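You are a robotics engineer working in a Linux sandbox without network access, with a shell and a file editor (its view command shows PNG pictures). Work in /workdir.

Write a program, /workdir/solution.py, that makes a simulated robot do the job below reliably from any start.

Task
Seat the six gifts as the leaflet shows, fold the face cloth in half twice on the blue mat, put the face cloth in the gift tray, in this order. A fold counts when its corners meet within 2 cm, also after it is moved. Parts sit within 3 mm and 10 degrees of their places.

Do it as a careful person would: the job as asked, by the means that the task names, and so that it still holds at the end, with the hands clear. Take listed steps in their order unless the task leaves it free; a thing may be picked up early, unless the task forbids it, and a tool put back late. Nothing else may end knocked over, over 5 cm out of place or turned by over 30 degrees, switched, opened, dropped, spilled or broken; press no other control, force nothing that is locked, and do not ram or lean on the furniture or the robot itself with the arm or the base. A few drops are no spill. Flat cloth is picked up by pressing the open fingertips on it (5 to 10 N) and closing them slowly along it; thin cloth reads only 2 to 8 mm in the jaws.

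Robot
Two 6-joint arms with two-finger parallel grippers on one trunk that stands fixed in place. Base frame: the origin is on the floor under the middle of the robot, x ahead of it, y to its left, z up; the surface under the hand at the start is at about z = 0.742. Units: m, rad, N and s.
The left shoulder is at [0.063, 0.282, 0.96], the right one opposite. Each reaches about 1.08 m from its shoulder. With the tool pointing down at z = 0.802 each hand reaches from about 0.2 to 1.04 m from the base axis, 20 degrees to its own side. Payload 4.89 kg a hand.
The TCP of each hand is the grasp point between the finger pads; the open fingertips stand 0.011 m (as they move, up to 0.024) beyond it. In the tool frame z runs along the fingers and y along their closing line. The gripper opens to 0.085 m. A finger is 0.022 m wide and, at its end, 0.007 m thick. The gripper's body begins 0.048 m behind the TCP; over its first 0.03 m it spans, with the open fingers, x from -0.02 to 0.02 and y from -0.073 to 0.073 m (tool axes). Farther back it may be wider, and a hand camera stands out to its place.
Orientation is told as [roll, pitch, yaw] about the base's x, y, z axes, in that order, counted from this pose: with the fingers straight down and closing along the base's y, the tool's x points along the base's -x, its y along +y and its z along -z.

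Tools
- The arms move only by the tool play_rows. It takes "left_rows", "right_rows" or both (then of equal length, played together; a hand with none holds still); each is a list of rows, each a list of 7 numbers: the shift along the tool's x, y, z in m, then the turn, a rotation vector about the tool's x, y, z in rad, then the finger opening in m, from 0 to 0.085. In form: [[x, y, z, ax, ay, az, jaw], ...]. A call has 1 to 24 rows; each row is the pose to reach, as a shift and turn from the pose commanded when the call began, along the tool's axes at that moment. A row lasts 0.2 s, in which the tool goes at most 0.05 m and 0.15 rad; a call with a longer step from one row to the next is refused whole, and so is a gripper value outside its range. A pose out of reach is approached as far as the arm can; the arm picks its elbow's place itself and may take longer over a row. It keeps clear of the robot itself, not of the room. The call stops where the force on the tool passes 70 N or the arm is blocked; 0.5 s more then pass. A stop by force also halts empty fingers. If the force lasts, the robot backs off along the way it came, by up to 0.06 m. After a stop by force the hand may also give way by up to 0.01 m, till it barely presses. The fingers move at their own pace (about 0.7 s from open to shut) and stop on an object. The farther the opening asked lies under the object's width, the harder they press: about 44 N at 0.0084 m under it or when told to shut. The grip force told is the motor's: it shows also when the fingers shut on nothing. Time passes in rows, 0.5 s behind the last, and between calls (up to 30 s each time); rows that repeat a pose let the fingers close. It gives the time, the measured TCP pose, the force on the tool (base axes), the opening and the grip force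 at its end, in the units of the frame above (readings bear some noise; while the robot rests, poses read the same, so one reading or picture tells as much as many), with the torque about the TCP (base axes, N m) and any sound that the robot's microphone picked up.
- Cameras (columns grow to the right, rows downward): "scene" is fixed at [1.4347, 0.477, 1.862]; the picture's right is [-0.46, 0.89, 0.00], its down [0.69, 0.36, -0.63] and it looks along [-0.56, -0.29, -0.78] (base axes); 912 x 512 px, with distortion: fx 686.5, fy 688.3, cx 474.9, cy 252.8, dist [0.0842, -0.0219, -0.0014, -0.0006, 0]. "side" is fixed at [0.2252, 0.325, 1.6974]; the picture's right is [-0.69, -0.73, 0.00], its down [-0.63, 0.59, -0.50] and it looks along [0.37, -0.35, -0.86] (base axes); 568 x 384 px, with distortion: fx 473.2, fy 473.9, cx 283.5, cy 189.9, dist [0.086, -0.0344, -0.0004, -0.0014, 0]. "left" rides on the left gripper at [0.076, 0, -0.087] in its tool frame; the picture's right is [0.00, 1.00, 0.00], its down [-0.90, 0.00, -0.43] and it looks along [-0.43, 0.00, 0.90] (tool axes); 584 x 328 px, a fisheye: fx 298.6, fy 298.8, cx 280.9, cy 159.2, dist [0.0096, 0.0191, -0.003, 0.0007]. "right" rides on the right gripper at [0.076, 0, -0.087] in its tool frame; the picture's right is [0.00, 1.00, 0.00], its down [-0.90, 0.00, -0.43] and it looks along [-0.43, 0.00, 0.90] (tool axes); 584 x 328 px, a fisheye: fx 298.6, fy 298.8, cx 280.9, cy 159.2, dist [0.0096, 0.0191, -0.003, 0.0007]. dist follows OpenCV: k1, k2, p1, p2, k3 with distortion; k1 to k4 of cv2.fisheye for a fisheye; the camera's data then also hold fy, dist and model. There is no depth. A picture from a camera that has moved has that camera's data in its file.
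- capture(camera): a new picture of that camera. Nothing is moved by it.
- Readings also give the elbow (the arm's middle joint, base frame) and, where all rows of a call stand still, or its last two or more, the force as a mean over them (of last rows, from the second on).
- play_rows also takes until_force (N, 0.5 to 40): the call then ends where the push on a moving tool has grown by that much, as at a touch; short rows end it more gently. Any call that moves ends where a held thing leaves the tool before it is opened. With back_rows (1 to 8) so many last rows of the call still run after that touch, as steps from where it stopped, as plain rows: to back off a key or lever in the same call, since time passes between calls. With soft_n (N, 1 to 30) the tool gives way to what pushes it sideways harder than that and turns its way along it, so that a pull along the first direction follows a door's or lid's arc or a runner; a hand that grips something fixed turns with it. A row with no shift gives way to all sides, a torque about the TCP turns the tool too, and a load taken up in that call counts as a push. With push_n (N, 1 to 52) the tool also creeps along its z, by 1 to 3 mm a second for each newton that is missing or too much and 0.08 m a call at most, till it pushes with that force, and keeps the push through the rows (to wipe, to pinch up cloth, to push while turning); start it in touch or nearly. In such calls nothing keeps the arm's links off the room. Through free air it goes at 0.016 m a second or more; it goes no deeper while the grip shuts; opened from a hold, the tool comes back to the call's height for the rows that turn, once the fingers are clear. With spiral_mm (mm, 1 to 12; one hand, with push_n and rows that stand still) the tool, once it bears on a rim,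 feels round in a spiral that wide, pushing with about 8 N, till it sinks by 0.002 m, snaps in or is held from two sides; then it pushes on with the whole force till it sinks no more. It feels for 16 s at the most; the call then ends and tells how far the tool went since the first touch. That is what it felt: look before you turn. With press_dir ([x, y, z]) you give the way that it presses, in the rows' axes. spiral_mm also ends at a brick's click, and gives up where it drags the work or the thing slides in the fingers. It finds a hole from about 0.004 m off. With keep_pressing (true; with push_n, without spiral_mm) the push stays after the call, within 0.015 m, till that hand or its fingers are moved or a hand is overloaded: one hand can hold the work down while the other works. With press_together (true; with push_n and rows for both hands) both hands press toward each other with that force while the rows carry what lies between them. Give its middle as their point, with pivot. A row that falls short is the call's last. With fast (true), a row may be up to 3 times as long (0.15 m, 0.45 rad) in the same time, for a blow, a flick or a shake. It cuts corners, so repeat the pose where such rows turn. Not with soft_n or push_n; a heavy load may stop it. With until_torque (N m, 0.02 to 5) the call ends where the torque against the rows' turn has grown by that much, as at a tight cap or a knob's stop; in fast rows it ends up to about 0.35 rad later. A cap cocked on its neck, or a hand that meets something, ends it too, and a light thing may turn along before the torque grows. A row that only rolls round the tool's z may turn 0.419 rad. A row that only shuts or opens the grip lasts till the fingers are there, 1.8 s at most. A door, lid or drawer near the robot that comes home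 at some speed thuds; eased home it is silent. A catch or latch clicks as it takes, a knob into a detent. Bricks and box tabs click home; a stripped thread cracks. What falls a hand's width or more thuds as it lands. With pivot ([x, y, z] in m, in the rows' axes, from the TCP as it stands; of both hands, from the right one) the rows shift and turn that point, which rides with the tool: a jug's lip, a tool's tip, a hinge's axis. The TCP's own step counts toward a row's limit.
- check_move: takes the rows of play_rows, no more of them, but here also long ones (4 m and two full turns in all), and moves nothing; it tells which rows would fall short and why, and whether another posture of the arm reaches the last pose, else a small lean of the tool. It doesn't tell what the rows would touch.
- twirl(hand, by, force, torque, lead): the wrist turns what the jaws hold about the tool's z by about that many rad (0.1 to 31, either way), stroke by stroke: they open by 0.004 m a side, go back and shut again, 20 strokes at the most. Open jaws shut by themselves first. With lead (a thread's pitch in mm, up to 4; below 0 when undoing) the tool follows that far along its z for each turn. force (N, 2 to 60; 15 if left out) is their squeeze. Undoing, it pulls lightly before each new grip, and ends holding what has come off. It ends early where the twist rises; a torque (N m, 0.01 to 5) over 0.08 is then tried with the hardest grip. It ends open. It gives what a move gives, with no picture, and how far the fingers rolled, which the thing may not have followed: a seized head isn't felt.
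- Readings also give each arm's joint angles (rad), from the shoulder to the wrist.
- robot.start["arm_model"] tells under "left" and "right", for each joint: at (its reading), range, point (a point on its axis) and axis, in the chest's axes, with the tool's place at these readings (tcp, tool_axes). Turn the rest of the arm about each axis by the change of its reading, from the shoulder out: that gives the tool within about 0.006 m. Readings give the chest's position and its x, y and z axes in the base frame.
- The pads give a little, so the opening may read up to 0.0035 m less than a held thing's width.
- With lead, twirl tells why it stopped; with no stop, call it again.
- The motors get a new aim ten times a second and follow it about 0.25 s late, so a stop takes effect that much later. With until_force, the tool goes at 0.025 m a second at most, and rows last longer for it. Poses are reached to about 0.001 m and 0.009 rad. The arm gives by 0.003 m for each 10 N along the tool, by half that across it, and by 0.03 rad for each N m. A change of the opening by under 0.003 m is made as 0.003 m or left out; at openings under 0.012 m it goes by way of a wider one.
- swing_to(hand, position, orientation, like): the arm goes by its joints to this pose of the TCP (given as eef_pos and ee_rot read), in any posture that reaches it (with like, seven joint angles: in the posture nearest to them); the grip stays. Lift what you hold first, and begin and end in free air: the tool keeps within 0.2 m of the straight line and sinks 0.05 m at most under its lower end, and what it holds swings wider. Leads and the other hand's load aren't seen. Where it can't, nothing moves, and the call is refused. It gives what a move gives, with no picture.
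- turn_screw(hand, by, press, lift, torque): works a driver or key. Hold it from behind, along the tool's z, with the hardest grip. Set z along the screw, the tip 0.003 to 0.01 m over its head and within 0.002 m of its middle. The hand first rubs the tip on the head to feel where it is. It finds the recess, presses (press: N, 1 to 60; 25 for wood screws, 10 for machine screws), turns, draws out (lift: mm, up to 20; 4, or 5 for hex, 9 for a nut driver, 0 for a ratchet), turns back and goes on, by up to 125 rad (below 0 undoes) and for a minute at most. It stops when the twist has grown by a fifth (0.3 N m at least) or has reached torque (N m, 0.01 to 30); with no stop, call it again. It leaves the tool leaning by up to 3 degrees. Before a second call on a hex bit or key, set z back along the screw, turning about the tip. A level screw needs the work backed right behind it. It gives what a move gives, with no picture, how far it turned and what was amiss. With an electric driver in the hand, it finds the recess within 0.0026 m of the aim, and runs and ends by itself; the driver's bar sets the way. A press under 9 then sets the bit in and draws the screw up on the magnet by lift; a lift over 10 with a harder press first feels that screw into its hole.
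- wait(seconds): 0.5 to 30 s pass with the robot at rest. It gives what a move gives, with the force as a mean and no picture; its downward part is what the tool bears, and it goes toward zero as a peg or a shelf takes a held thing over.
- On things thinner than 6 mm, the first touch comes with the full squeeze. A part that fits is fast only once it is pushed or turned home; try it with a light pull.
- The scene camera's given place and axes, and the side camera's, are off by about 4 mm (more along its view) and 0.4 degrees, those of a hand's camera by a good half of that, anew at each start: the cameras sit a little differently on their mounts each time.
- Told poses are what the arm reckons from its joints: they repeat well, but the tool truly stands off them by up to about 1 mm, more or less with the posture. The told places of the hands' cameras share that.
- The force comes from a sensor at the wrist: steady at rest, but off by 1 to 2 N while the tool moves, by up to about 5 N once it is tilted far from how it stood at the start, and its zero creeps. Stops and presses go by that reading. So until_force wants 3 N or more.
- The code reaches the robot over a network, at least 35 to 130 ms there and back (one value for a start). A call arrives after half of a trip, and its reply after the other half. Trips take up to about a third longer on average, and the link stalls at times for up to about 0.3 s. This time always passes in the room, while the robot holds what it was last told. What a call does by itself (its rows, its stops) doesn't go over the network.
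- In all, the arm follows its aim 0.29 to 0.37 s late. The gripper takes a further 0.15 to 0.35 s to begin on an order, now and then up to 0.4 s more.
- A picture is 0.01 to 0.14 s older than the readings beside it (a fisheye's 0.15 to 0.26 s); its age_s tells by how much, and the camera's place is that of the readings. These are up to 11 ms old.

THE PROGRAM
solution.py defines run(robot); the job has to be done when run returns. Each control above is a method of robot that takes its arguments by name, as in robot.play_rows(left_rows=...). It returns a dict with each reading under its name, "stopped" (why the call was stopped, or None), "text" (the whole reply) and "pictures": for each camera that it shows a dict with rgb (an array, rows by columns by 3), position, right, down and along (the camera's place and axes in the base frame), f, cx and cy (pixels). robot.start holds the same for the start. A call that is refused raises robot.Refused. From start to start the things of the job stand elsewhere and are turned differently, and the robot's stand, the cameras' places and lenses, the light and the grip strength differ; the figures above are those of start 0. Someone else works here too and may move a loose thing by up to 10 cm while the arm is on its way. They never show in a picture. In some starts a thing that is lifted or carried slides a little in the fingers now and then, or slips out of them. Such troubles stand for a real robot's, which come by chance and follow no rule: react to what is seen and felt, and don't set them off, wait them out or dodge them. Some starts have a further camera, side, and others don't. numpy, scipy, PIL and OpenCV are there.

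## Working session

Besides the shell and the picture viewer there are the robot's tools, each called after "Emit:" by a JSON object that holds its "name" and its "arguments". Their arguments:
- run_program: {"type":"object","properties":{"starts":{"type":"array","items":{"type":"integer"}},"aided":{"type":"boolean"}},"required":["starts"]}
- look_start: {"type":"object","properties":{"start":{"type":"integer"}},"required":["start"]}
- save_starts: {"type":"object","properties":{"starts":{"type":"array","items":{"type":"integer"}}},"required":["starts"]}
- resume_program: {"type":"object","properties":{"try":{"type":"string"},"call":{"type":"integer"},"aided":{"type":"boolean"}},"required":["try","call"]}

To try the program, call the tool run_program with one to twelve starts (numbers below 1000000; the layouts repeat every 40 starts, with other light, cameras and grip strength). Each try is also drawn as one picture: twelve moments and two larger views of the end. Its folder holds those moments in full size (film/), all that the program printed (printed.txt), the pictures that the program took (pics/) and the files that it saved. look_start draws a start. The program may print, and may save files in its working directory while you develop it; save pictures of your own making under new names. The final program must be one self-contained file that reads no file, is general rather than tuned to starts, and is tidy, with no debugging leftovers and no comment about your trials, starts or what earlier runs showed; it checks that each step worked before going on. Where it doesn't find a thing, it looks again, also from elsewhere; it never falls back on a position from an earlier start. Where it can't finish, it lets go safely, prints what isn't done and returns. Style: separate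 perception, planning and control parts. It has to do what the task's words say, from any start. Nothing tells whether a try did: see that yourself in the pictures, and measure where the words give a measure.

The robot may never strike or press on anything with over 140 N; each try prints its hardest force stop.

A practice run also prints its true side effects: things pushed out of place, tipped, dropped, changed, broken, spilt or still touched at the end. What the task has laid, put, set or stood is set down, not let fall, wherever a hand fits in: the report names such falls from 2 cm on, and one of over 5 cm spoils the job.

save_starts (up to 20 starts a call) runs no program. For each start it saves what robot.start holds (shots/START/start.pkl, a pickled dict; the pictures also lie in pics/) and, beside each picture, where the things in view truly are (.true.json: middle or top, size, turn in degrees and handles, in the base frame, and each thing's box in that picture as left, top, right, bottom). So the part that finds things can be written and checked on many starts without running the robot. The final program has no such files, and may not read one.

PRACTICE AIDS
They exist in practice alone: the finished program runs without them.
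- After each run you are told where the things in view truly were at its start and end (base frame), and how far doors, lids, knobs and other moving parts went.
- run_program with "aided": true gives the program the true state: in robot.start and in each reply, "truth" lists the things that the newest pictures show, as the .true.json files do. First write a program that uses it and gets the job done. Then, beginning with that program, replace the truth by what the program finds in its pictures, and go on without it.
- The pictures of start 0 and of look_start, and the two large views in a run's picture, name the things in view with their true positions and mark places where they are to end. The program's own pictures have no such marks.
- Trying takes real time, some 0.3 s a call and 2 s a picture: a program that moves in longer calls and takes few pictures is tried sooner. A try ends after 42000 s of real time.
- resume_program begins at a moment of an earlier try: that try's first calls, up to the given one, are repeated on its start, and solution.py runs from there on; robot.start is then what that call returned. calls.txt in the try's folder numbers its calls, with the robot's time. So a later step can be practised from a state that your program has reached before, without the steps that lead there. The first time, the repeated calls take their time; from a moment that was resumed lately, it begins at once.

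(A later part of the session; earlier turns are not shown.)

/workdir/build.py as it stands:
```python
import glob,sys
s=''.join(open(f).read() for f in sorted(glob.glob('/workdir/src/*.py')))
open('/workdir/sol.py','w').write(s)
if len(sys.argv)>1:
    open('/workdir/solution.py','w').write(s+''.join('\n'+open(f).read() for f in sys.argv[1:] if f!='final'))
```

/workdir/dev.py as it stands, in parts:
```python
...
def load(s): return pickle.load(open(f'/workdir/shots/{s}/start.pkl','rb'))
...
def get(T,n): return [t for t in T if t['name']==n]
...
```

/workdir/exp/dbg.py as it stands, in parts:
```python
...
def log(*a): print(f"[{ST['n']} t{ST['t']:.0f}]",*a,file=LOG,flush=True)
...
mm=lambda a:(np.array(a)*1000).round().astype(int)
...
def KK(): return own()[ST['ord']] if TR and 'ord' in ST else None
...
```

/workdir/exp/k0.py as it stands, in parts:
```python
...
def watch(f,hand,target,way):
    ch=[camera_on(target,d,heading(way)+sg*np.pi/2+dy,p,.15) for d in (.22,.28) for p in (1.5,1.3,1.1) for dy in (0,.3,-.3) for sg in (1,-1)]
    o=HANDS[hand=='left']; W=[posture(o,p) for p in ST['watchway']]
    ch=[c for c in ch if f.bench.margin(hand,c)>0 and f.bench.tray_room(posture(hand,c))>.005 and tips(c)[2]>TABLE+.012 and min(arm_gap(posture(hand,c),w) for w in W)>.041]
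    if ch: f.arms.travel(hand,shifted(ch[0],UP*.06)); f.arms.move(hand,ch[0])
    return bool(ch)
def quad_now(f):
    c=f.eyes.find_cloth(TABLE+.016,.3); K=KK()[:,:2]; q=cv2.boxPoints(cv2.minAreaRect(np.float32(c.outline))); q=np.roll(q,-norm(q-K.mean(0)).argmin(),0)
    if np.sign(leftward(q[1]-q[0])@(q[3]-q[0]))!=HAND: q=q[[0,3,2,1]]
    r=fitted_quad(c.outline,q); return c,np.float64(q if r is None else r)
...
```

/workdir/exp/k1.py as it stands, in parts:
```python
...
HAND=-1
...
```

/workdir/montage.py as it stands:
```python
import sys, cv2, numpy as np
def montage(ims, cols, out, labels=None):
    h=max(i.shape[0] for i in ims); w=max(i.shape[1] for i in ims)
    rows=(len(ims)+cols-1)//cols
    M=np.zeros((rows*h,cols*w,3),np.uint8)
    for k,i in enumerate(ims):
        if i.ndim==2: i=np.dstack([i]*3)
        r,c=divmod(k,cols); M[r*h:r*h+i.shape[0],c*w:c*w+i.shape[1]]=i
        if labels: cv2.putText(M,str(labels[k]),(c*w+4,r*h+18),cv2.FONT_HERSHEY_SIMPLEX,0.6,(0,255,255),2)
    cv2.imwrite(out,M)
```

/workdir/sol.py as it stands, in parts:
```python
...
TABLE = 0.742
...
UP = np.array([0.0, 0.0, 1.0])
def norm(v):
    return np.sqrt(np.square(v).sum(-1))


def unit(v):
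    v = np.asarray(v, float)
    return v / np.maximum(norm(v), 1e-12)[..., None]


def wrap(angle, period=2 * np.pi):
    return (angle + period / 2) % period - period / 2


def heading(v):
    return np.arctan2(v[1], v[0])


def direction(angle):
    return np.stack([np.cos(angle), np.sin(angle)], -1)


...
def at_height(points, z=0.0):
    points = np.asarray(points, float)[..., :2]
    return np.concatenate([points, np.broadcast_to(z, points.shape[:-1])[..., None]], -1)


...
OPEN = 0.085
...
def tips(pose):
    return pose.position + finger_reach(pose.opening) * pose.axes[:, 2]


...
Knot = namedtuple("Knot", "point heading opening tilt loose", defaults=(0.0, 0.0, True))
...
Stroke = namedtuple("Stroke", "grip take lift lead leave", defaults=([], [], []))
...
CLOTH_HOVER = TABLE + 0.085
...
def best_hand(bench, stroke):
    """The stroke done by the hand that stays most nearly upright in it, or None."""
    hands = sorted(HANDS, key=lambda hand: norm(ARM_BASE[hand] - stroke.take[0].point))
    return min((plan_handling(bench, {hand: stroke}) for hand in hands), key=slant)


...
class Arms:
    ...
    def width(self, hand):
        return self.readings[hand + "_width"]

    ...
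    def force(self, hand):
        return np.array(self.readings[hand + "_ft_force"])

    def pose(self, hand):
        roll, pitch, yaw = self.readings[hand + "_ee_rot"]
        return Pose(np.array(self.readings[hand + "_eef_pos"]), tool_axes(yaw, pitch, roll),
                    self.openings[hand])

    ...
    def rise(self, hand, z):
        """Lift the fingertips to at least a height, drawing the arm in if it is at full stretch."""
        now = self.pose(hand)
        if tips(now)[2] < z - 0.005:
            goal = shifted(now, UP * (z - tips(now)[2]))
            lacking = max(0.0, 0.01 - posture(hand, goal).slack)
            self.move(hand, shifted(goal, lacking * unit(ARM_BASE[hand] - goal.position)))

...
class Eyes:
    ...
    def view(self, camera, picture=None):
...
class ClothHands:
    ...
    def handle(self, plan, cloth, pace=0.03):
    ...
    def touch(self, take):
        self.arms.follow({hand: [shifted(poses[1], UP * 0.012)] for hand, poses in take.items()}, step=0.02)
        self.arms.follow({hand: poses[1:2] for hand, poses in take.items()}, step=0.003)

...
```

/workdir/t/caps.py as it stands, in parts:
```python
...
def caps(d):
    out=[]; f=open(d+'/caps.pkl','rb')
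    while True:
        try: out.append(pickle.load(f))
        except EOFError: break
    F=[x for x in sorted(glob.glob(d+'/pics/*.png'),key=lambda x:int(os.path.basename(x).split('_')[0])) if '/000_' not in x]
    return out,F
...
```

```bash
cd /workdir && cat exp/k0.py k.sh && cat exp/dbg.py
```

```text
def v_grip(q,V):
    a,b=V['side']; along=unit(q[b]-q[a]); way=leftward(along)*np.sign(leftward(along)@(q.mean(0)-q[a])); edge=q[a]+V['inset']*along
    if a==b: way=unit(q.mean(0)-q[a])
    knots=[]; th=V.get('th',.0152); depth=V['depth']
    for o in np.linspace(depth+.012,max(V['shut'],th+.005),14):
        tilt=np.arcsin(th/(o+.007)); knots.append(Knot(at_height(edge+(depth-o/2*np.cos(tilt))*way,TABLE+th-V.get('press',.0013)-o/2*np.sin(tilt)),heading(way),o,-tilt,False))
    return Stroke('scoop',[knots[0]._replace(point=at_height(knots[0].point,CLOTH_HOVER)),*knots,knots[-1]._replace(opening=V['shut'])])
def v_stroke(q,place,V):
    g=v_grip(q,V); h=g.take[-1]._replace(loose=True); last=v_grip(place,V).take[-1]._replace(loose=True)
    up=[h._replace(point=h.point+at_height(r*direction(h.heading),z)) for r,z in V.get('up',((0.015,0.05),(0.06,0.12),(0.09,0.18)))]
    down=[last._replace(point=last.point+at_height((r-.005)*direction(last.heading),V.get('end',.008)+z)) for r,z in V.get('down',((0.1,0.17),(0.1,0.115),(0.05,0.07),(0.015,0.025),(0,0)))]
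    if V.get('flip'):
        w=-direction(last.heading); last=Knot(at_height(last.point[:2]-V.get('short',.012)*w,TABLE+V.get('z',.022)),heading(w),V['shut'],V.get('tilt',0.))
        down=[last._replace(point=last.point+at_height(-r*w,z)) for r,z in V.get('down',((0.1,0.16),(0.1,0.11),(0.05,0.065),(0.015,0.022),(0,0)))]
    over=[h._replace(point=up[-1].point+t*(down[0].point-up[-1].point),heading=h.heading+t*wrap(last.heading-h.heading)) for t in (1/3,2/3)]
    op=Knot(down[-1].point+UP*.006,last.heading,V.get('open',.045),h.tilt+.35)
    if V.get('flip'): return g._replace(lead=up+over+down,leave=brush_knots(last,w,*V.get('brush',(.04,.06,.004))))
    return g._replace(lead=up+over+down,leave=[op,op._replace(point=op.point+UP*.08)])
def watch(f,hand,target,way):
    ch=[camera_on(target,d,heading(way)+sg*np.pi/2+dy,p,.15) for d in (.22,.28) for p in (1.5,1.3,1.1) for dy in (0,.3,-.3) for sg in (1,-1)]
    o=HANDS[hand=='left']; W=[posture(o,p) for p in ST['watchway']]
    ch=[c for c in ch if f.bench.margin(hand,c)>0 and f.bench.tray_room(posture(hand,c))>.005 and tips(c)[2]>TABLE+.012 and min(arm_gap(posture(hand,c),w) for w in W)>.041]
    if ch: f.arms.travel(hand,shifted(ch[0],UP*.06)); f.arms.move(hand,ch[0])
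    return bool(ch)
def quad_now(f):
    c=f.eyes.find_cloth(TABLE+.016,.3); K=KK()[:,:2]; q=cv2.boxPoints(cv2.minAreaRect(np.float32(c.outline))); q=np.roll(q,-norm(q-K.mean(0)).argmin(),0)
    if np.sign(leftward(q[1]-q[0])@(q[3]-q[0]))!=HAND: q=q[[0,3,2,1]]
    r=fitted_quad(c.outline,q); return c,np.float64(q if r is None else r)
def trial(f,arms,eyes,bench,st):
    c,q=quad_now(f); mid=q.mean(0); turn0=0
    for i,V in enumerate(VARS):
        A=KK()[:,:2]; opts=[]
        for turn in (.4,-.4,.8,-.8,0):
            P=q-q.mean(0); w=direction(v_grip(q,V).take[0].heading); P=P-2*np.outer(P@w,w)*V.get('flip',0); place=mid+turned(P,turn); opts.append((slant(p:=best_hand(bench,v_stroke(q,place,V)))+.2*abs(turn0+turn)+.1*(turn==0),turn,p,place))
        _,turn,plan,place=min(opts,key=lambda o:o[0]); turn0+=turn
        if not plan: log('no plan',V); continue
        if V.get('watch'):
            h=list(plan.strokes)[0]; o=HANDS[h=='left']; ST['watchway']=plan.poses('take','lead','leave')[h]; f.hands.get_ready(plan,c); k=plan.strokes[h].take[-1]
            ok=watch(f,o,k.point+UP*.03+at_height(.03*direction(k.heading)),direction(k.heading)); cap=lambda:ok and eyes.view(o)
            P=plan.poses('take')[h]; f.hands.touch({h:P}); arms.play({h:P[2:9]}); cap(); arms.play({h:P[9:]+P[-1:]*3}); cap(); ST['w']=[arms.width(h)*1000]; L=plan.poses('lead')[h]
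            for part in (L[:1],L[1:7],L[7:8],L[8:]): arms.move(h,*part,step=.012); cap()
            L=plan.poses('leave')[h]; arms.move(h,L[0],step=.003,turn=.05); cap(); arms.move(h,L[1],step=.01); cap(); arms.rise(o,TABLE+.12)
        else:
            try: f.hands.handle(plan,c,.012)
            except Setback: arms.let_go()
        globals().update(HAND=-HAND if V.get('flip') else HAND); bench.cloth=place; q0=q; c,q=quad_now(f); B=KK(); uv=lambda q:np.array([u:=unit(q[0]-q[3]+q[1]-q[2]),leftward(u)*np.sign(leftward(u)@(q[0]-q[1]))])
        a,b=(A-A[0])@uv(q0).T,(B[:,:2]-B[0,:2])@uv(q).T; S=lambda P:int(mm(norm(P[:,None]-P).max()))
        log('CARRY',V['name'],'du',mm(b-a)[1:,0],'dv',mm(b-a)[1:,1],'z',mm(B[:,2]-TABLE),'w',ST['w'],'S',S(a),S(b),'off',mm(uv(q)@(q-place).mean(0)),'sides',mm(norm(q-np.roll(q,-1,0))),'sl',plan.slant)
        if V.get('flip'): ST['ord']=ST['ord'][::-1]
        if S(b)>45: break
# sh k.sh 'VARS expr' state
(cat exp/k0.py; echo "HAND=${HAND:--1}"; echo "VARS=$1") > exp/k1.py; python res.py exp/k1.py ${2:-038:172:222}
import pickle,functools,traceback
np.set_printoptions(precision=4,suppress=True,linewidth=250)
LOG=open('log.txt','w'); TR={}; ST={'n':0,'t':0}
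def log(*a): print(f"[{ST['n']} t{ST['t']:.0f}]",*a,file=LOG,flush=True)
class Spy:
    def __init__(s,r): s.r=r; s.start=r.start; s.Refused=r.Refused; s.note(r.start)
    def note(s,r):
        ST['t']=r.get('time',ST['t'])
        for n in {t['name'] for t in r.get('truth') or []}: TR[n]=[t for t in r['truth'] if t['name']==n]
    def __getattr__(s,n):
        def f(**k):
            r=getattr(s.r,n)(**k); ST['n']+=1; s.note(r)
            if r.get('stopped') and 'as was asked' not in r['stopped']: log('STOP',r['stopped'])
            if 'sound' in r.get('text','').lower(): log('SOUND',[l for l in r['text'].split('\n') if 'sound' in l.lower()])
            if n=='capture':
                with open('caps.pkl','ab') as o: pickle.dump(dict(n=ST['n'],t=ST['t'],cam=k['camera'],truth=r.get('truth'),width=ST['arms'].readings.get(k['camera']+'_width'),mount=ST['eyes'].mounts.get(k['camera']),mat=ST['eyes'].bench.mat,tray=ST['eyes'].bench.tray,who=[f.name for f in traceback.extract_stack()[-8:-1] if f.name!='g']),o)
            return r
        return f
def after(cls,name,fn=None):
    o=getattr(cls,name) if cls else globals()[name]
    def g(*a,**k):
        try: r=o(*a,**k)
        except (Setback,Unfinished) as e:
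            A=ST['arms']; getattr(e,'logged',0) or log(name,'!!',str(e)[:70],*([[(A.width(h),A.readings[h+'_grip_force']) for h in HANDS]] if 'fingers' in str(e) else [l[:5]+l[l.find('('):] for l in A.readings['text'].split('\n') if 'out of reach' in l] if 'short' in str(e) else [])); e.logged=1; raise
        if fn: fn(r,*a,**k)
        return r
    setattr(cls,name,g) if cls else globals().__setitem__(name,g)
def terr(gift,pose):
    T=TR.get('guest soap' if 'soap' in gift.name else gift.name)
    if not T: return 'no truth'
    t=min(T,key=lambda t:norm(t['centre'][:2]-pose[:2])); return f"err {((pose[:2]-t['centre'][:2])*1000).round(1)} {wrap(np.degrees(pose[2])-t['yaw'],np.degrees(gift.period)) if gift.period else 0:.0f}deg foot {t['foot_top_z'][0]} tilt {t['tilt']}"
after(Arms,'__init__',lambda r,s,*a: ST.update(arms=s)); after(Eyes,'__init__',lambda r,s,*a: ST.update(eyes=s))
after(Eyes,'calibrate',lambda r,s,h: log('mount',h,(s.mounts[h]*1000).round(1),'tray',s.bench.tray,[t['centre'] for t in TR.get('gift tray',[]) if 'centre' in t]))
after(GiftPacker,'approach',lambda r,s,g: log(g.name,r[0].hand,np.round(r[0][1:],3),r[1] or '',terr(g,s.bench.loose[g].pose)))
after(GiftPacker,'seat',lambda r,s,g: log('   seated',terr(g,s.bench.pocket(g).pose))); after(Eyes,'find_gift'); after(Arms,'travel')
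after(GiftPacker,'lower',lambda r,s,h,e: log('   touch %.1f'%(r*1000),s.arms.force(h)))
after(Eyes,'check_gifts',lambda r,s: log('CHECK',len(s.bench.seated),[terr(g,s.bench.pocket(g).pose) for g in GIFTS if g not in s.bench.seated or 'foot 0.766 tilt 0' not in terr(g,s.bench.pocket(g).pose)]))
after(Arms,'play',lambda r,s,p,**k: 'spiral_mm' in k and log('   spiral',[l[:200] for l in s.readings['text'].split('\n') if ':' not in l[:22] or 'spiral' in l][:2],((s.pose(list(p)[0]).position-list(p.values())[0][0].position)*1000).round(1)))
after(Eyes,'track_tray',lambda r,s,v: r or log('tray lost'))
def own(): return np.array(TR['face cloth'][0]['own_corners'])
def fc(r,s,*a,**k):
    with open('state%d.pkl'%ST['n'],'wb') as o: pickle.dump(dict(mat=s.bench.mat,tray=s.bench.tray,leaf=s.bench.leaflet_sides,mounts=s.mounts,cloth=s.bench.cloth),o)
    if 'face cloth' not in TR: return log('cloth',round(area(r.outline)/CLOTH**2,2))
    K=own(); log('cloth area %.2f true %.2f'%(area(r.outline)/CLOTH**2,TR['face cloth'][0]['lies_open']),'sides',(norm(K-np.roll(K,-1,0))*1000).round().astype(int),'diag',(norm(K[:2]-K[2:])*1000).round().astype(int),'cand',' '.join('%d:%d/%.1f'%(norm(K[:,:2]-c.point).argmin(),norm(K[:,:2]-c.point).min()*1000,c.likeness) for c in r.corners))
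after(Eyes,'find_cloth',fc)
EV=open('ev.pkl','ab')
def ev(kind,**k): pickle.dump(dict(kind=kind,n=ST['n'],t=ST['t'],**k),EV); EV.flush()
mm=lambda a:(np.array(a)*1000).round().astype(int)
def gr(nm):
    def f(r,s,S):
        ST.update(w=[round(s.arms.width(h)*1000,1) for h in S],tk=[tips(S[h][1]) for h in S]); log('   '+nm,[(h[0],round(s.arms.width(h)*1000,1),round(s.arms.readings[h+'_grip_force']),'tilt %.2f'%np.arcsin(abs(S[h][1].axes[2,0]))) for h in S])
    after(ClothHands,nm,f)
for nm in ('pinch','scoop','grope'): gr(nm)
def rdy(r,s,P,o):
    ST.update(f0={h:s.arms.force(h)[2] for h in HANDS},plan=P,K0='face cloth' in TR and own())
    if 'face cloth' in TR: log('   aim',[(h[0],int(norm(own()[:,:2]-k.take[1].point[:2]).argmin()),round(norm(own()[:,:2]-k.take[1].point[:2]).min()*1000)) for h,k in P.strokes.items()])
after(ClothHands,'get_ready',rdy); after(ClothHands,'handle')
after(ClothHands,'touch',lambda r,s,S: ST.update(force=[round(float(s.arms.force(h)[2]-ST['f0'][h]),1) for h in S]))
after(ClothHands,'pull_taut',lambda r,s,p: log('   taut',mm(norm(np.subtract(*map(tips,s.arms.poses().values())))),[round(float(norm(s.arms.force(h)[:2])),1) for h in HANDS],mm([s.arms.width(h) for h in HANDS]),[int(direction(k.lead[0].heading)@(k.lead[1].point-k.lead[0].point)[:2]>0) for k in p.strokes.values()]))
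after(None,'unevenness',lambda r,o,q: log('   uneven %.1f'%(r*1000),mm(norm(q-np.roll(q,1,0)))))
def spr(r,s,w):
    if TR:
        K=own()[:,:2]; st=r[1].strip; bm,bs=(int(norm(K-p).argmin()) for p in st[:2]); ST['ord']=[bs,(2*bs-bm)%4,(2*bm-bs)%4,bm]
    log('ORDER',ST.get('ord'),'slant',r[1].slant); ev('spread')
after(ClothFolder,'spread',spr)
def KK(): return own()[ST['ord']] if TR and 'ord' in ST else None
def hem(r,s,q,k,l):
    K=KK(); ev('hems',hems=tuple(r),quad=q.copy(),k=k,l=l,K=K)
    if K is None: return log('   hems',l,k,mm(r.top-r.outer))
    u,v=(unit(q[1]-q[0]),q[1]-q[2]) if l<3 else (unit(q[0]-q[3]+q[1]-q[2]),q[0]-q[1]); v=leftward(u)*np.sign(leftward(u)@v); B=np.array([u,v]).T; P=K[:,:2]
    if l==2: log('   F1 corner',k,'lead',mm((P[2-k]-P[3-3*k])@B),'top err',mm((r.top-P[2-k])@B))
    if l>3 and k==0: log('   F2' if l==4 else '   END','u',mm((P-P[0])@u),'v',mm((P-P[0])@v),'z',mm(K[:,2]-TABLE),'top err',mm((r.top-P[3])@B),'outer err',mm(r.outer@B-(P@B).max(0)),'SPREAD %.1f'%(norm(P[:,None]-P).max()*1000))
after(Eyes,'hems_at',hem)
after(Eyes,'find_folded',lambda r,s,e,l: TR and ev({2:'F1',4:'F2',5:'END'}[l],K0=ST['K0'][ST['ord']],K1=KK(),quad=r[1].copy(),exp=e,slant=ST['plan'].slant,depth=dict(SCOOP_DEPTH),inset=dict(SCOOP_INSET),press=dict(SCOOP_PRESS),var=ST.get('var'),w=ST['w'],tk=ST['tk'],force=ST['force'],tray=s.bench.tray))
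for nm in ('fold_once','fold_again','stow'): after(ClothFolder,nm)
_run=run
def run(robot):
    t=time.time()
    try: _run(Spy(robot))
    finally: log('real',round(time.time()-t))
```

```bash
cd /workdir && ls exp runs | tr '\n' ' ' | cut -c1-2500; echo; grep -l "V==2\|V=2" exp/*.py; cat exp/e12.py | cut -c1-260 | head -50; cat res.py
```

```text
exp: _c.py _r.py _res.py base.py c1.py d1.py dbg.py e1.py e10.py e11.py e12.py e2.py e3.py e4.py e5.py e6.py e7.py e8.py e9.py k0.py k1.py r1.py r2.py r3.py r4.py r5.py  runs: 003_start0 004_start0 005_start23 006_start23 007_start23 008_start23 009_start23 010_start23 011_start23 012_start23 013_start23 014_start23 015_start23 016_start23 017_start23 018_start23 020_start13 020_start16 020_start17 020_start25 020_start5 020_start8 021_start41 021_start42 021_start45 021_start48 021_start50 021_start53 021_start56 021_start58 021_start63 021_start65 021_start70 021_start71 022_start41 022_start42 022_start50 022_start58 022_start65 022_start71 023_start65 023_start71 023_start81 023_start83 023_start87 023_start89 024_start83 025_start71 026_start89 027_start23 028_start65 029_start23 029_start41 029_start5 030_start23 031_start103 031_start104 031_start80 031_start86 031_start88 031_start91 032_start23 033_start23 034_start23 035_start121 035_start122 035_start123 035_start126 035_start129 035_start134 036_start23 037_start23 038_start160 038_start164 038_start166 038_start170 038_start172 038_start179 039_start172 040_start172 041_start172 

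exp/e12.py
def run(robot):
    g=Rig(robot); t0=time.time(); h='left'
    c=np.array(g.get('face cloth')[0]['own_corners'])[:,:2]
    d=unit(np.array([-.11,-1])); e=np.array([-1,.11])
    def rep(tag,dd):
        c=g.cloth(h)[:,:2]; ee=np.array([dd[1],-dd[0]]); print(tag,np.round((c-c[1])@dd*1000),np.round((c-c[1])@ee*1000))
    rep('before',d)
    if V==1: a=c[1]+e*.055-d*.122; dd=d
    if V==2: a=c[1]-e*.012-d*.04; dd=e
    if V==4: a=c[1]+e*.115-d*.05; dd=-e
    yaw=wrap(np.arctan2(dd[1],dd[0])+np.pi/2,np.pi)
    scoop(g,h,a,dd,yaw,inset=.042,w0=.055,hh=.015,w1=.02); g.cloth(h); g.cloth()
    R=g.rot(h); p=g.pos(h)
    g.go('right',[.45,-.25,1.1],down(.6,-.2))
    path(g,h,[(p+v3(dd*.015,.05),R),(p+v3(dd*.06,.12),R),(p+v3(dd*.09,.17),R)],.015); g.show(h); g.cloth()
    tc=np.array([.361,-.11]); ty=np.radians(178); k=np.round((np.arctan2(dd[1],dd[0])-ty)/(np.pi/2)); ya=ty+k*np.pi/2; d2=np.array([np.cos(ya),np.sin(ya)])
    turn=wrap(ya-np.arctan2(dd[1],dd[0])); R=Rot.from_rotvec([0,0,turn]).as_matrix()@R
    end=v3(tc-d2*.04,p[2]+.008)
    path(g,h,[(end+v3(d2*.10,.16),R)],.03); g.cloth()
    path(g,h,[(end+v3(d2*.10,.115),R),(end+v3(d2*.05,.07),R)],.01); g.cloth()
    path(g,h,[(end+v3(d2*.015,.025),R),(end,R)],.01); g.show(h); g.cloth()
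    g.move(h,g.pos(h)+[0,0,.006],lean(R,d2,.35),.045,step=.002,astep=.05); g.show(h); g.move(h,g.pos(h)+[0,0,.08]); rep('after',rz(turn)@d); g.cloth()
    print('real',time.time()-t0, g.st['time'])
"""python res.py exp/x.py run:start:n ...  -> solution.py that resumes with the pickled benches (picked by robot time)"""
import os,sys,pickle,subprocess,numpy as np
S={}
for a in sys.argv[2:]:
    r,s,n=a.split(':'); d='runs/%s_start%s'%(r,s); st=pickle.load(open(d+'/state%d.pkl'%max(k for k in range(int(n)+1) if os.path.exists(d+'/state%d.pkl'%k)),'rb')); st['ord']=([None]+[eval(l[l.index('ORDER')+6:l.index('slant')]) for l in open(d+'/log.txt') if 'ORDER' in l and int(l[1:].split()[0])<=int(n)])[-1]
    t=[float(l.split()[1]) for l in open(d+'/calls.txt') if l.split()[0]==n][0]; st['n']=int(n); S[t]=st
open('exp/_res.py','w').write('from numpy import array\nSTATES=%s\n'%repr(S)+'''
def _run(robot):
    st=STATES[min(STATES,key=lambda t:abs(t-robot.start['time']))]; ST['n']=st['n']; st['ord'] and ST.update(ord=st['ord'])
    bench=Bench(); bench.mat,bench.tray,bench.leaflet_sides,bench.cloth=st['mat'],st['tray'],st['leaf'],st['cloth']; bench.seated=set(GIFTS)
    if 'left_width' not in robot.start: robot.start=robot.wait(seconds=.5)
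    robot.start=dict(robot.start,pictures={})
    arms=Arms(robot,bench); eyes=Eyes(robot,arms,bench); eyes.mounts=st['mounts']
    trial(ClothFolder(arms,eyes,bench),arms,eyes,bench,st)
''')
subprocess.run(['python','build.py','exp/dbg.py','exp/_res.py',sys.argv[1]])
```

```bash
cd /workdir && python - <<'E'
import pickle,glob
d=glob.glob('runs/038_start172')[0]
import os; print(os.listdir(d))
f=open(glob.glob(d+'/**/caps.pkl',recursive=True)[0],'rb'); C=[]
try:
    while 1: C.append(pickle.load(f))
except EOFError: pass
for c in C:
    if 215<c['n']<224: print(c['n'],c['cam'],[t for t in c['truth'] if t['name']=='face cloth'])
E
```

```text
['log.txt', 'film', 'state313.pkl', 'state273.pkl', 'calls.txt', 'state209.pkl', 'state175.pkl', 'solution.py', 'state391.pkl', 'state143.pkl', 'state159.pkl', 'state127.pkl', 'state301.pkl', 'state359.pkl', 'state522.pkl', 'state443.pkl', 'state194.pkl', 'printed.txt', 'caps.pkl', 'state459.pkl', 'state407.pkl', 'state504.pkl', 'state424.pkl', 'state293.pkl', 'ev.pkl', 'pics', 'state487.pkl', 'state343.pkl', 'state255.pkl', 'state326.pkl', 'state542.pkl', 'state238.pkl', 'state375.pkl', 'film.png', 'state113.pkl']
222 left [{'name': 'face cloth', 'centre': [0.712, 0.088, 0.754], 'corners': [[0.675, 0.003, 0.754], [0.797, 0.065, 0.751], [0.741, 0.173, 0.751], [0.63, 0.123, 0.749]], 'top_z': 0.77, 'own_corners': [[0.675, 0.008, 0.759], [0.675, 0.003, 0.754], [0.686, 0.011, 0.746], [0.687, 0.012, 0.767]], 'lies_open': 0.28}]
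```

```bash
cd /workdir && cat > exp/k2.py <<'E'
def d_grip(q,V):
    way=unit(unit(q[1]-q[0])+unit(q[3]-q[0])); d=V['d']; p=q[0]+d*way; o0=min(OPEN,2*(d+.011)+.008); h=heading(way)+np.pi/2
    K=[Knot(at_height(p+V.get('adv',0)*t*way,TABLE-V.get('press',.0015)),h,o0+(V.get('last',.02)-o0)*t,0.,False) for t in np.linspace(0,1,16)]
    return Stroke('scoop',[K[0]._replace(point=at_height(p,CLOTH_HOVER)),*K,K[-1]._replace(opening=V.get('shut',0.),point=K[-1].point+UP*.001)]),way
def d_stroke(q,place,V):
    g,w=d_grip(q,V); h=g.take[-1]._replace(loose=True); g2,w2=d_grip(place,V); last=g2.take[-1]._replace(loose=True)
    up=[h._replace(point=h.point+at_height(r*w,z)) for r,z in V.get('up',((0.012,0.05),(0.05,0.12),(0.09,0.19)))]
    down=[last._replace(point=last.point+at_height(r*w2,V.get('end',.006)+z)) for r,z in V.get('down',((0.1,0.19),(0.1,0.14),(0.05,0.08),(0.015,0.03),(0,0)))]
    over=[h._replace(point=up[-1].point+t*(down[0].point-up[-1].point),heading=h.heading+t*wrap(last.heading-h.heading)) for t in (1/3,2/3)]
    op=down[-1]._replace(opening=OPEN)
    return g._replace(lead=up+over+down,leave=[op,op._replace(point=op.point+UP*.08)])
_v=v_stroke; _g=v_grip
v_stroke=lambda q,p,V:(d_stroke if 'd' in V else _v)(q,p,V)
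v_grip=lambda q,V:d_grip(q,V)[0] if 'd' in V else _g(q,V)
E
python - <<'E'
s=open('/workdir/exp/k0.py').read()
s=s.replace("""            ok=watch(f,o,k.point+UP*.03+at_height(.03*direction(k.heading)),direction(k.heading)); cap=lambda:ok and eyes.view(o)
""","""            cap=lambda:(eyes.view(h),log('  f',arms.force(h),mm(arms.width(h)),mm(KK()-tips(arms.pose(h))).tolist()))
""").replace("f.hands.touch({h:P}); arms.play","f.hands.touch({h:P}); cap(); arms.play").replace("; arms.rise(o,TABLE+.12)","")
open('/workdir/exp/k0.py','w').write(s)
E
cat > k.sh <<'E'
# sh k.sh 'VARS expr' state
(cat exp/k0.py exp/k2.py; echo "HAND=${HAND:--1}"; echo "VARS=$1") > exp/k1.py; python res.py exp/k1.py ${2:-038:172:222}
E
sh k.sh "[dict(name='d28',d=.028,watch=1)]"; cat lg.sh pv.py
```

```text
for d in runs/$1*; do echo "== ${d#runs/}"; grep -v "touch\|  seated\|mount\|  err \|spiral\|STOP\|) err " $d/log.txt | sed 's/ t[0-9]*\]/]/' | cut -c1-${3:-230} | uniq -f1 -c | sed 's/^ *1 //' | head -${2:-30}; done
import sys,glob,cv2,os
from montage import montage
d=sorted(glob.glob('runs/*'))[-1] if sys.argv[1]=='-' else glob.glob('runs/'+sys.argv[1]+'*')[0]
f=[x for x in sorted(glob.glob(d+'/pics/*.png')) if '/000_' not in x]
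if len(sys.argv)>2: f=eval('f['+sys.argv[2]+']')
from dev import loadpic,project
def rd(x):
    im=cv2.imread(x)
    if 'scene' in x and 'C' in os.environ:
        u,v=project(loadpic(x),eval(os.environ['C'],{'i':f.index(x)})).astype(int); im=im[max(v-80,0):v+80,max(u-142,0):u+142]
    return im
ims=[rd(x) for x in f]
W=int(os.environ.get('W',584))
ims=[cv2.resize(i,(W,int(W*328/584)),interpolation=cv2.INTER_AREA) for i in ims]
montage(ims,1760//W,'v/m0.png',[os.path.basename(x)[:-4] for x in f]); print(d,len(f))
```

Emit:
{"name": "resume_program", "arguments": {"try": "038_start172", "call": 222, "aided": true}}

```text
start 172: the program ran to its end; ended at 566 s after 26 calls; force stops 0; side effects: none; picture: runs/042_start172/film.png
truly, at the start (base frame, m): gift tray middle [0.441, 0.103, 0.759], turned -176.0 degrees; face cream jar middle [0.655, 0.274, 0.76], turned -22.0 degrees; serum bottle middle [0.76, -0.015, 0.754], turned -12.0 degrees; eye cream pot middle [0.484, 0.313, 0.756], turned 114.0 degrees; lip balm pot middle [0.618, 0.107, 0.756], turned 166.0 degrees; guest soap middle [0.687, -0.028, 0.754], turned 65.0 degrees; guest soap middle [0.616, 0.177, 0.754], turned -180.0 degrees; face cloth middle [0.893, 0.249, 0.771], its own corners [[0.947, 0.3, 0.745], [0.865, 0.208, 0.747], [0.814, 0.17, 0.745], [0.953, 0.222, 0.759]], 23% lying open; blue mat top [0.669, 0.142, 0.742], turned -169.0 degrees; gift tray top [0.445, 0.05, 0.746], turned -176.0 degrees; gift leaflet middle [0.672, -0.212, 0.873], turned -172.0 degrees
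truly, at the end (base frame, m): gift tray middle [0.437, 0.107, 0.759], turned -176.0 degrees; face cream jar middle [0.5, 0.199, 0.784], turned -18.0 degrees; serum bottle middle [0.447, 0.196, 0.778], turned -176.0 degrees; eye cream pot middle [0.402, 0.168, 0.78], turned 122.0 degrees; lip balm pot middle [0.399, 0.219, 0.78], turned 176.0 degrees; guest soap middle [0.357, 0.166, 0.778], turned 3.0 degrees; guest soap middle [0.354, 0.215, 0.778], turned -176.0 degrees; face cloth middle [0.719, 0.085, 0.759], its own corners [[0.716, 0.0, 0.76], [0.723, -0.001, 0.753], [0.732, 0.009, 0.749], [0.725, 0.007, 0.77]], 24% lying open; blue mat top [0.669, 0.142, 0.742], turned -169.0 degrees; gift tray top [0.441, 0.054, 0.746], turned -176.0 degrees; gift leaflet middle [0.672, -0.212, 0.873], turned -172.0 degrees
```

```bash
cd /workdir && cat runs/042*/log.txt | cut -c1-200; W=440 python pv.py 042
```

```text
[224 t529] cloth area 0.27 true 0.28 sides [ 7 16 21 15] diag [17 20] cand 3:1/0.9 3:118/0.9 0:124/0.8 3:170/0.7 1:1/0.5
[226 t533]    aim [('l', 3, 18)]
[229 t537]   f [-2.4  0.8  4.7] 85 [[0, -18, 4], [-11, -26, 12], [-11, -21, 17], [1, -17, 25]]
[231 t540]   f [-2.2  0.7  6.7] 55 [[0, -17, 6], [-10, -24, 13], [-10, -19, 17], [-2, -13, 24]]
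[233 t544]   f [-3.1  1.9 11.2] 10 [[-5, -14, 15], [-11, -18, 25], [-11, -16, 31], [-1, -8, 39]]
[235 t546]   f [0.5 0.  0.1] 10 [[-5, -15, 15], [-12, -19, 25], [-12, -17, 30], [-1, -9, 39]]
[238 t553]   f [-0.1  0.5  0.8] 10 [[1, -17, 14], [-4, -22, 25], [-4, -21, 30], [2, -9, 38]]
[240 t556]   f [0.  0.3 0.8] 10 [[2, -17, 14], [-4, -21, 24], [-4, -20, 30], [2, -9, 39]]
[242 t559]   f [ 0.9 -0.2  3. ] 10 [[1, -17, 14], [-4, -22, 25], [-4, -21, 31], [2, -10, 39]]
[244 t561]   f [-0.1  0.7  1.3] 85 [[21, -14, 2], [12, -24, 6], [5, -23, 13], [14, -16, 23]]
[246 t564]   f [-0.9  0.4  0.7] 85 [[21, -15, -79], [12, -25, -75], [5, -24, -68], [14, -17, -58]]
[248 t566] cloth area 0.24 true 0.24 sides [10 14 22 15] diag [21 19] cand 3:3/0.7 2:88/0.6 0:119/0.5 2:168/0.4
[248 t566] CARRY d28 du [0 6 7] dv [-4 -5 -4] z [ 7 11 18 28] w [9.9] S 15 18 off [-2  5] sides [126 135 134 113] sl 0.0
[248 t566] real 153
runs/042_start172 13
```

View /workdir/v/m0.png

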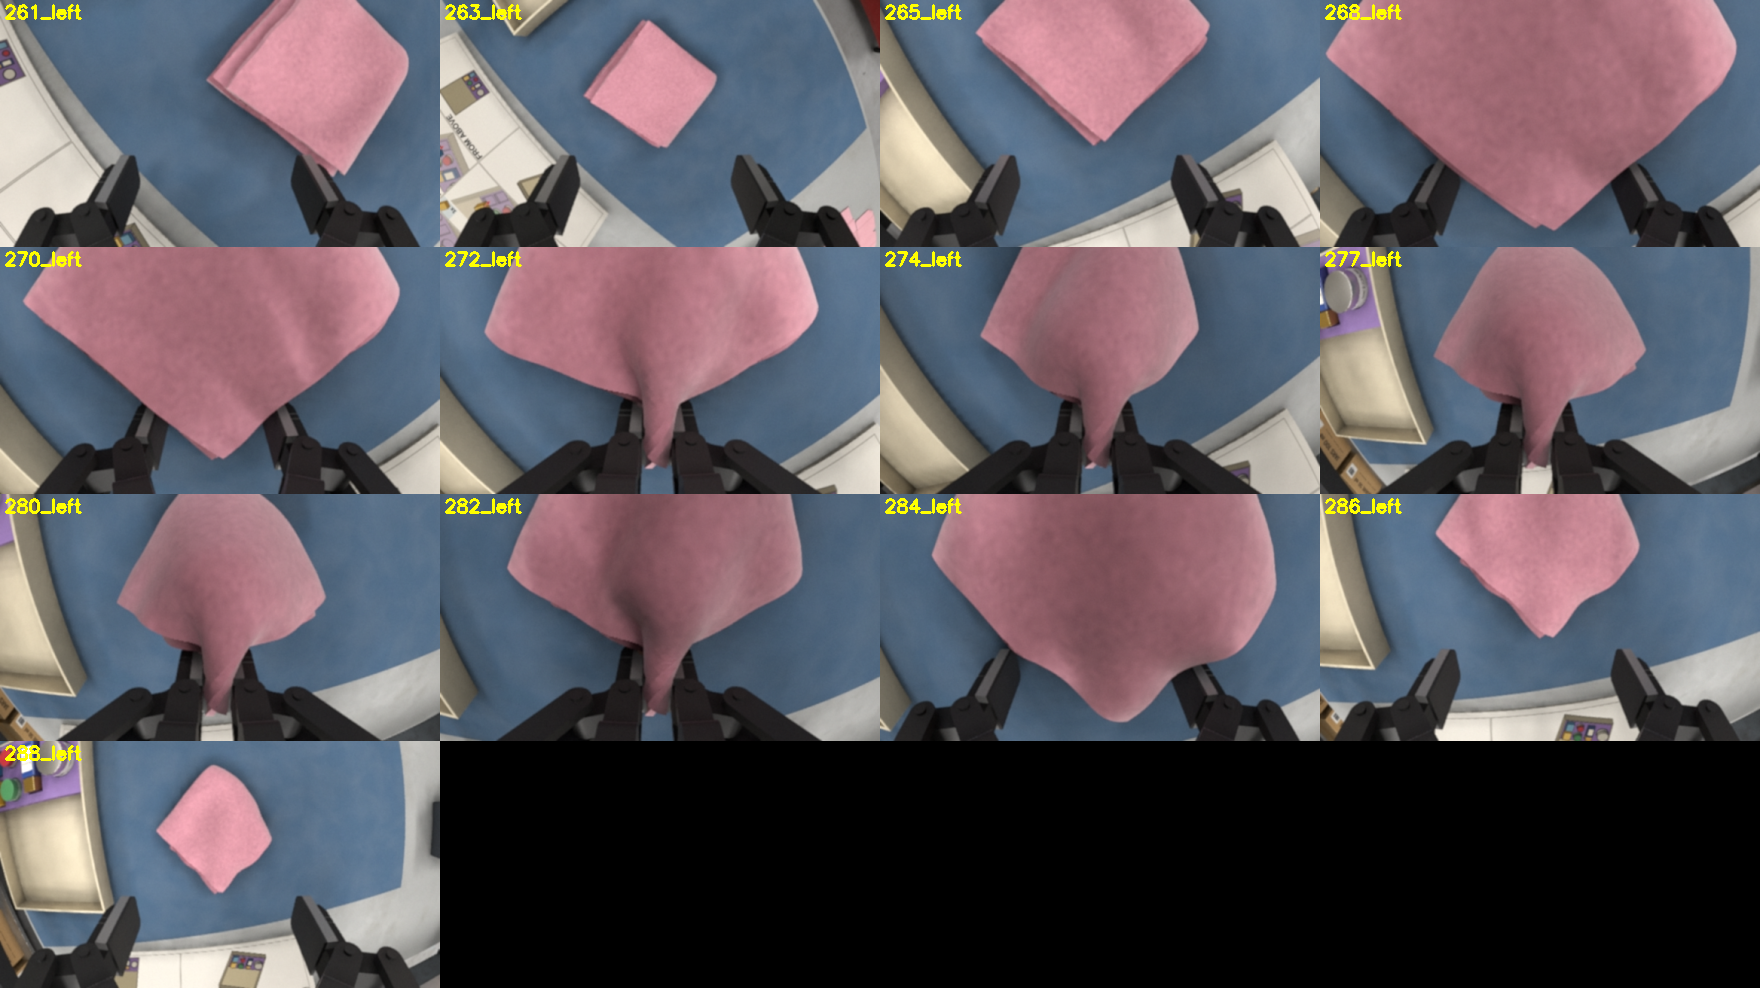

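```bash
cd /workdir && sed -i "s/'sl',plan.slant)/'sl',plan.slant,'open',TR['face cloth'][0]['lies_open'],'top',TR['face cloth'][0]['top_z'])/" exp/k0.py && sh k.sh "[dict(name='d28s18',d=.028,shut=.018,last=.022,end=.002),dict(name='d20s16',d=.020,shut=.016,end=.002),dict(name='d20s0',d=.020,shut=.0,end=.002),dict(name='d24s14',d=.024,shut=.014,end=.002),dict(name='d28s24',d=.028,shut=.024,last=.028,end=.002)]"
```

```text
(no output)
```

Emit:
{"name": "resume_program", "arguments": {"try": "038_start172", "call": 222, "aided": true}}

```text
start 172: the program ran to its end; ended at 584 s after 25 calls; force stops 0; side effects: none; picture: runs/043_start172/film.png
truly, at the start (base frame, m): gift tray middle [0.441, 0.103, 0.759], turned -176.0 degrees; face cream jar middle [0.655, 0.274, 0.76], turned -22.0 degrees; serum bottle middle [0.76, -0.015, 0.754], turned -12.0 degrees; eye cream pot middle [0.484, 0.313, 0.756], turned 114.0 degrees; lip balm pot middle [0.618, 0.107, 0.756], turned 166.0 degrees; guest soap middle [0.687, -0.028, 0.754], turned 65.0 degrees; guest soap middle [0.616, 0.177, 0.754], turned -180.0 degrees; face cloth middle [0.893, 0.249, 0.771], its own corners [[0.947, 0.3, 0.745], [0.865, 0.208, 0.747], [0.814, 0.17, 0.745], [0.953, 0.222, 0.759]], 23% lying open; blue mat top [0.669, 0.142, 0.742], turned -169.0 degrees; gift tray top [0.445, 0.05, 0.746], turned -176.0 degrees; gift leaflet middle [0.672, -0.212, 0.873], turned -172.0 degrees
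truly, at the end (base frame, m): gift tray middle [0.437, 0.107, 0.759], turned -176.0 degrees; face cream jar middle [0.5, 0.199, 0.784], turned -18.0 degrees; serum bottle middle [0.447, 0.196, 0.778], turned -176.0 degrees; eye cream pot middle [0.402, 0.168, 0.78], turned 122.0 degrees; lip balm pot middle [0.399, 0.219, 0.78], turned 176.0 degrees; guest soap middle [0.357, 0.166, 0.778], turned 3.0 degrees; guest soap middle [0.354, 0.215, 0.778], turned -176.0 degrees; face cloth middle [0.756, 0.147, 0.758], its own corners [[0.867, 0.185, 0.751], [0.69, 0.209, 0.745], [0.742, 0.203, 0.755], [0.864, 0.186, 0.745]], 32% lying open; blue mat top [0.669, 0.142, 0.742], turned -169.0 degrees; gift tray top [0.441, 0.054, 0.746], turned -176.0 degrees; gift leaflet middle [0.672, -0.212, 0.873], turned -172.0 degrees
```

```bash
cd /workdir && grep -v "cloth area\|aim" runs/043*/log.txt | cut -c1-200; W=440 python pv.py 043 '1:'
```

```text
[229 t543]    scoop [('l', 18.2, 4, 'tilt 0.00')]
[235 t560] CARRY d28s18 du [1 5 4] dv [-9 -8 -8] z [12 13 24 34] w [18.2] S 15 19 off [-6  6] sides [105 136 142 117] sl 0.0 open 0.23 top 0.784
[240 t572]    scoop [('l', 15.6, 3, 'tilt 0.00')]
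[241 t577] STOP stopped in row 24 (left hand): the held thing left the tool; the commanded pose is now the measured one
[241 t577] play !! stopped in row 24 (left hand): the held thing left the tool; the comma
[247 t584] CARRY d20s16 du [-64 107 117] dv [-8 39 37] z [13  3  9  3] w [15.6] S 19 179 off [22 65] sides [162 168 162 168] sl 0.0 open 0.32 top 0.792
[247 t584] real 141
runs/043_start172 6
```

View /workdir/v/m0.png

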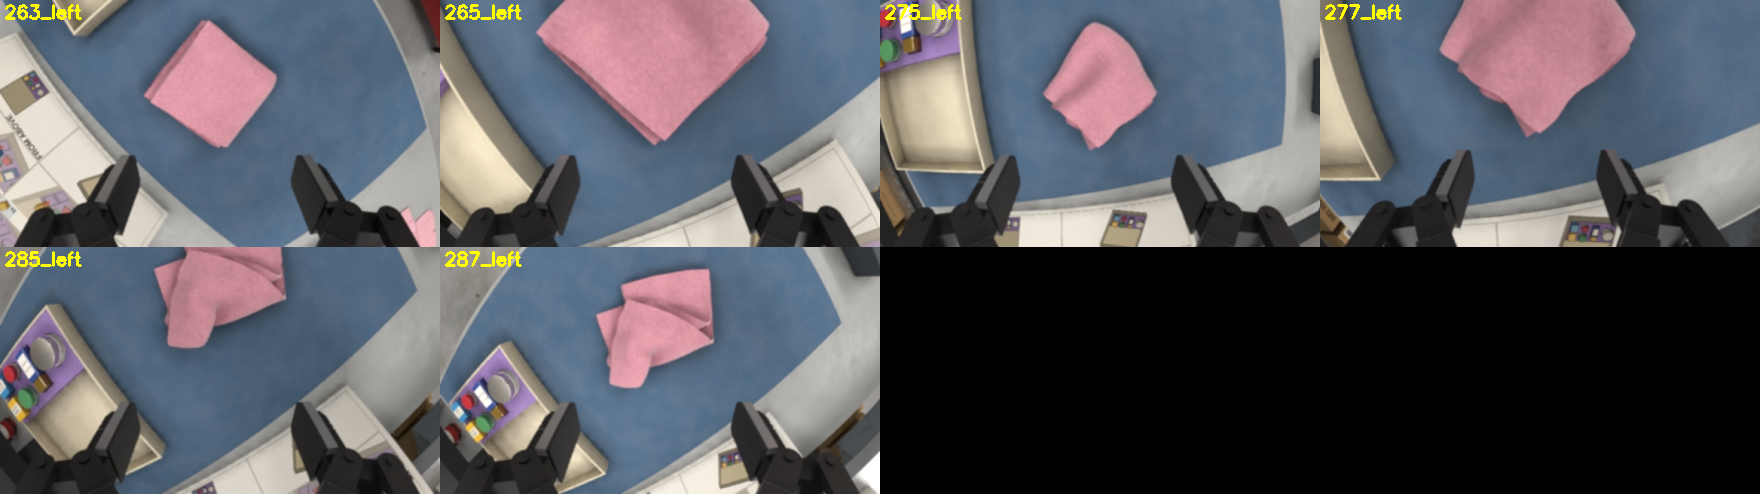

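```bash
cd /workdir && python - <<'E'
s=open('/workdir/exp/k0.py').read()
s=s.replace("        if S(b)>45: break","""        for pat in V.get('pats',()):
            w=unit(q[2]-q[0]); hd=heading(w)+np.pi/2; K=[]
            for r,o0,o1,z in pat:
                p=q[0]+r*w; K+=[Knot(at_height(p,TABLE+.045),hd,o0,0,False)]+[Knot(at_height(p,TABLE+z),hd,o,0,False) for o in np.linspace(o0,o1,10 if o0!=o1 else 2)]+[Knot(at_height(p,TABLE+.045),hd,o1,0,False)]
            f.hands.handle(best_hand(bench,Stroke('touch',[K[0]._replace(point=K[0].point+UP*.04),K[0]],[],K[1:],K[-1:]*2)),c,.004)
            c,q=quad_now(f); B=KK(); b=(B[:,:2]-B[0,:2])@uv(q).T
            log('  PAT',pat,'du',mm(b-a)[1:,0],'dv',mm(b-a)[1:,1],'z',mm(B[:,2]-TABLE),'S',S(b),'sides',mm(norm(q-np.roll(q,-1,0))),'open',TR['face cloth'][0]['lies_open'],'top',TR['face cloth'][0]['top_z'])
        if S(b)>45: break""")
open('/workdir/exp/k0.py','w').write(s)
E
sh k.sh "[dict(name='d22e20',d=.022,end=.02,pats=[[(.08,0,0,.016),(.04,0,0,.016)],[(.07,0,.06,.017)]]),dict(name='d28e20',d=.028,end=.02,pats=[[(.07,0,.06,.017)],[(.035,0,.03,.016)]])]"
```

```text
(no output)
```

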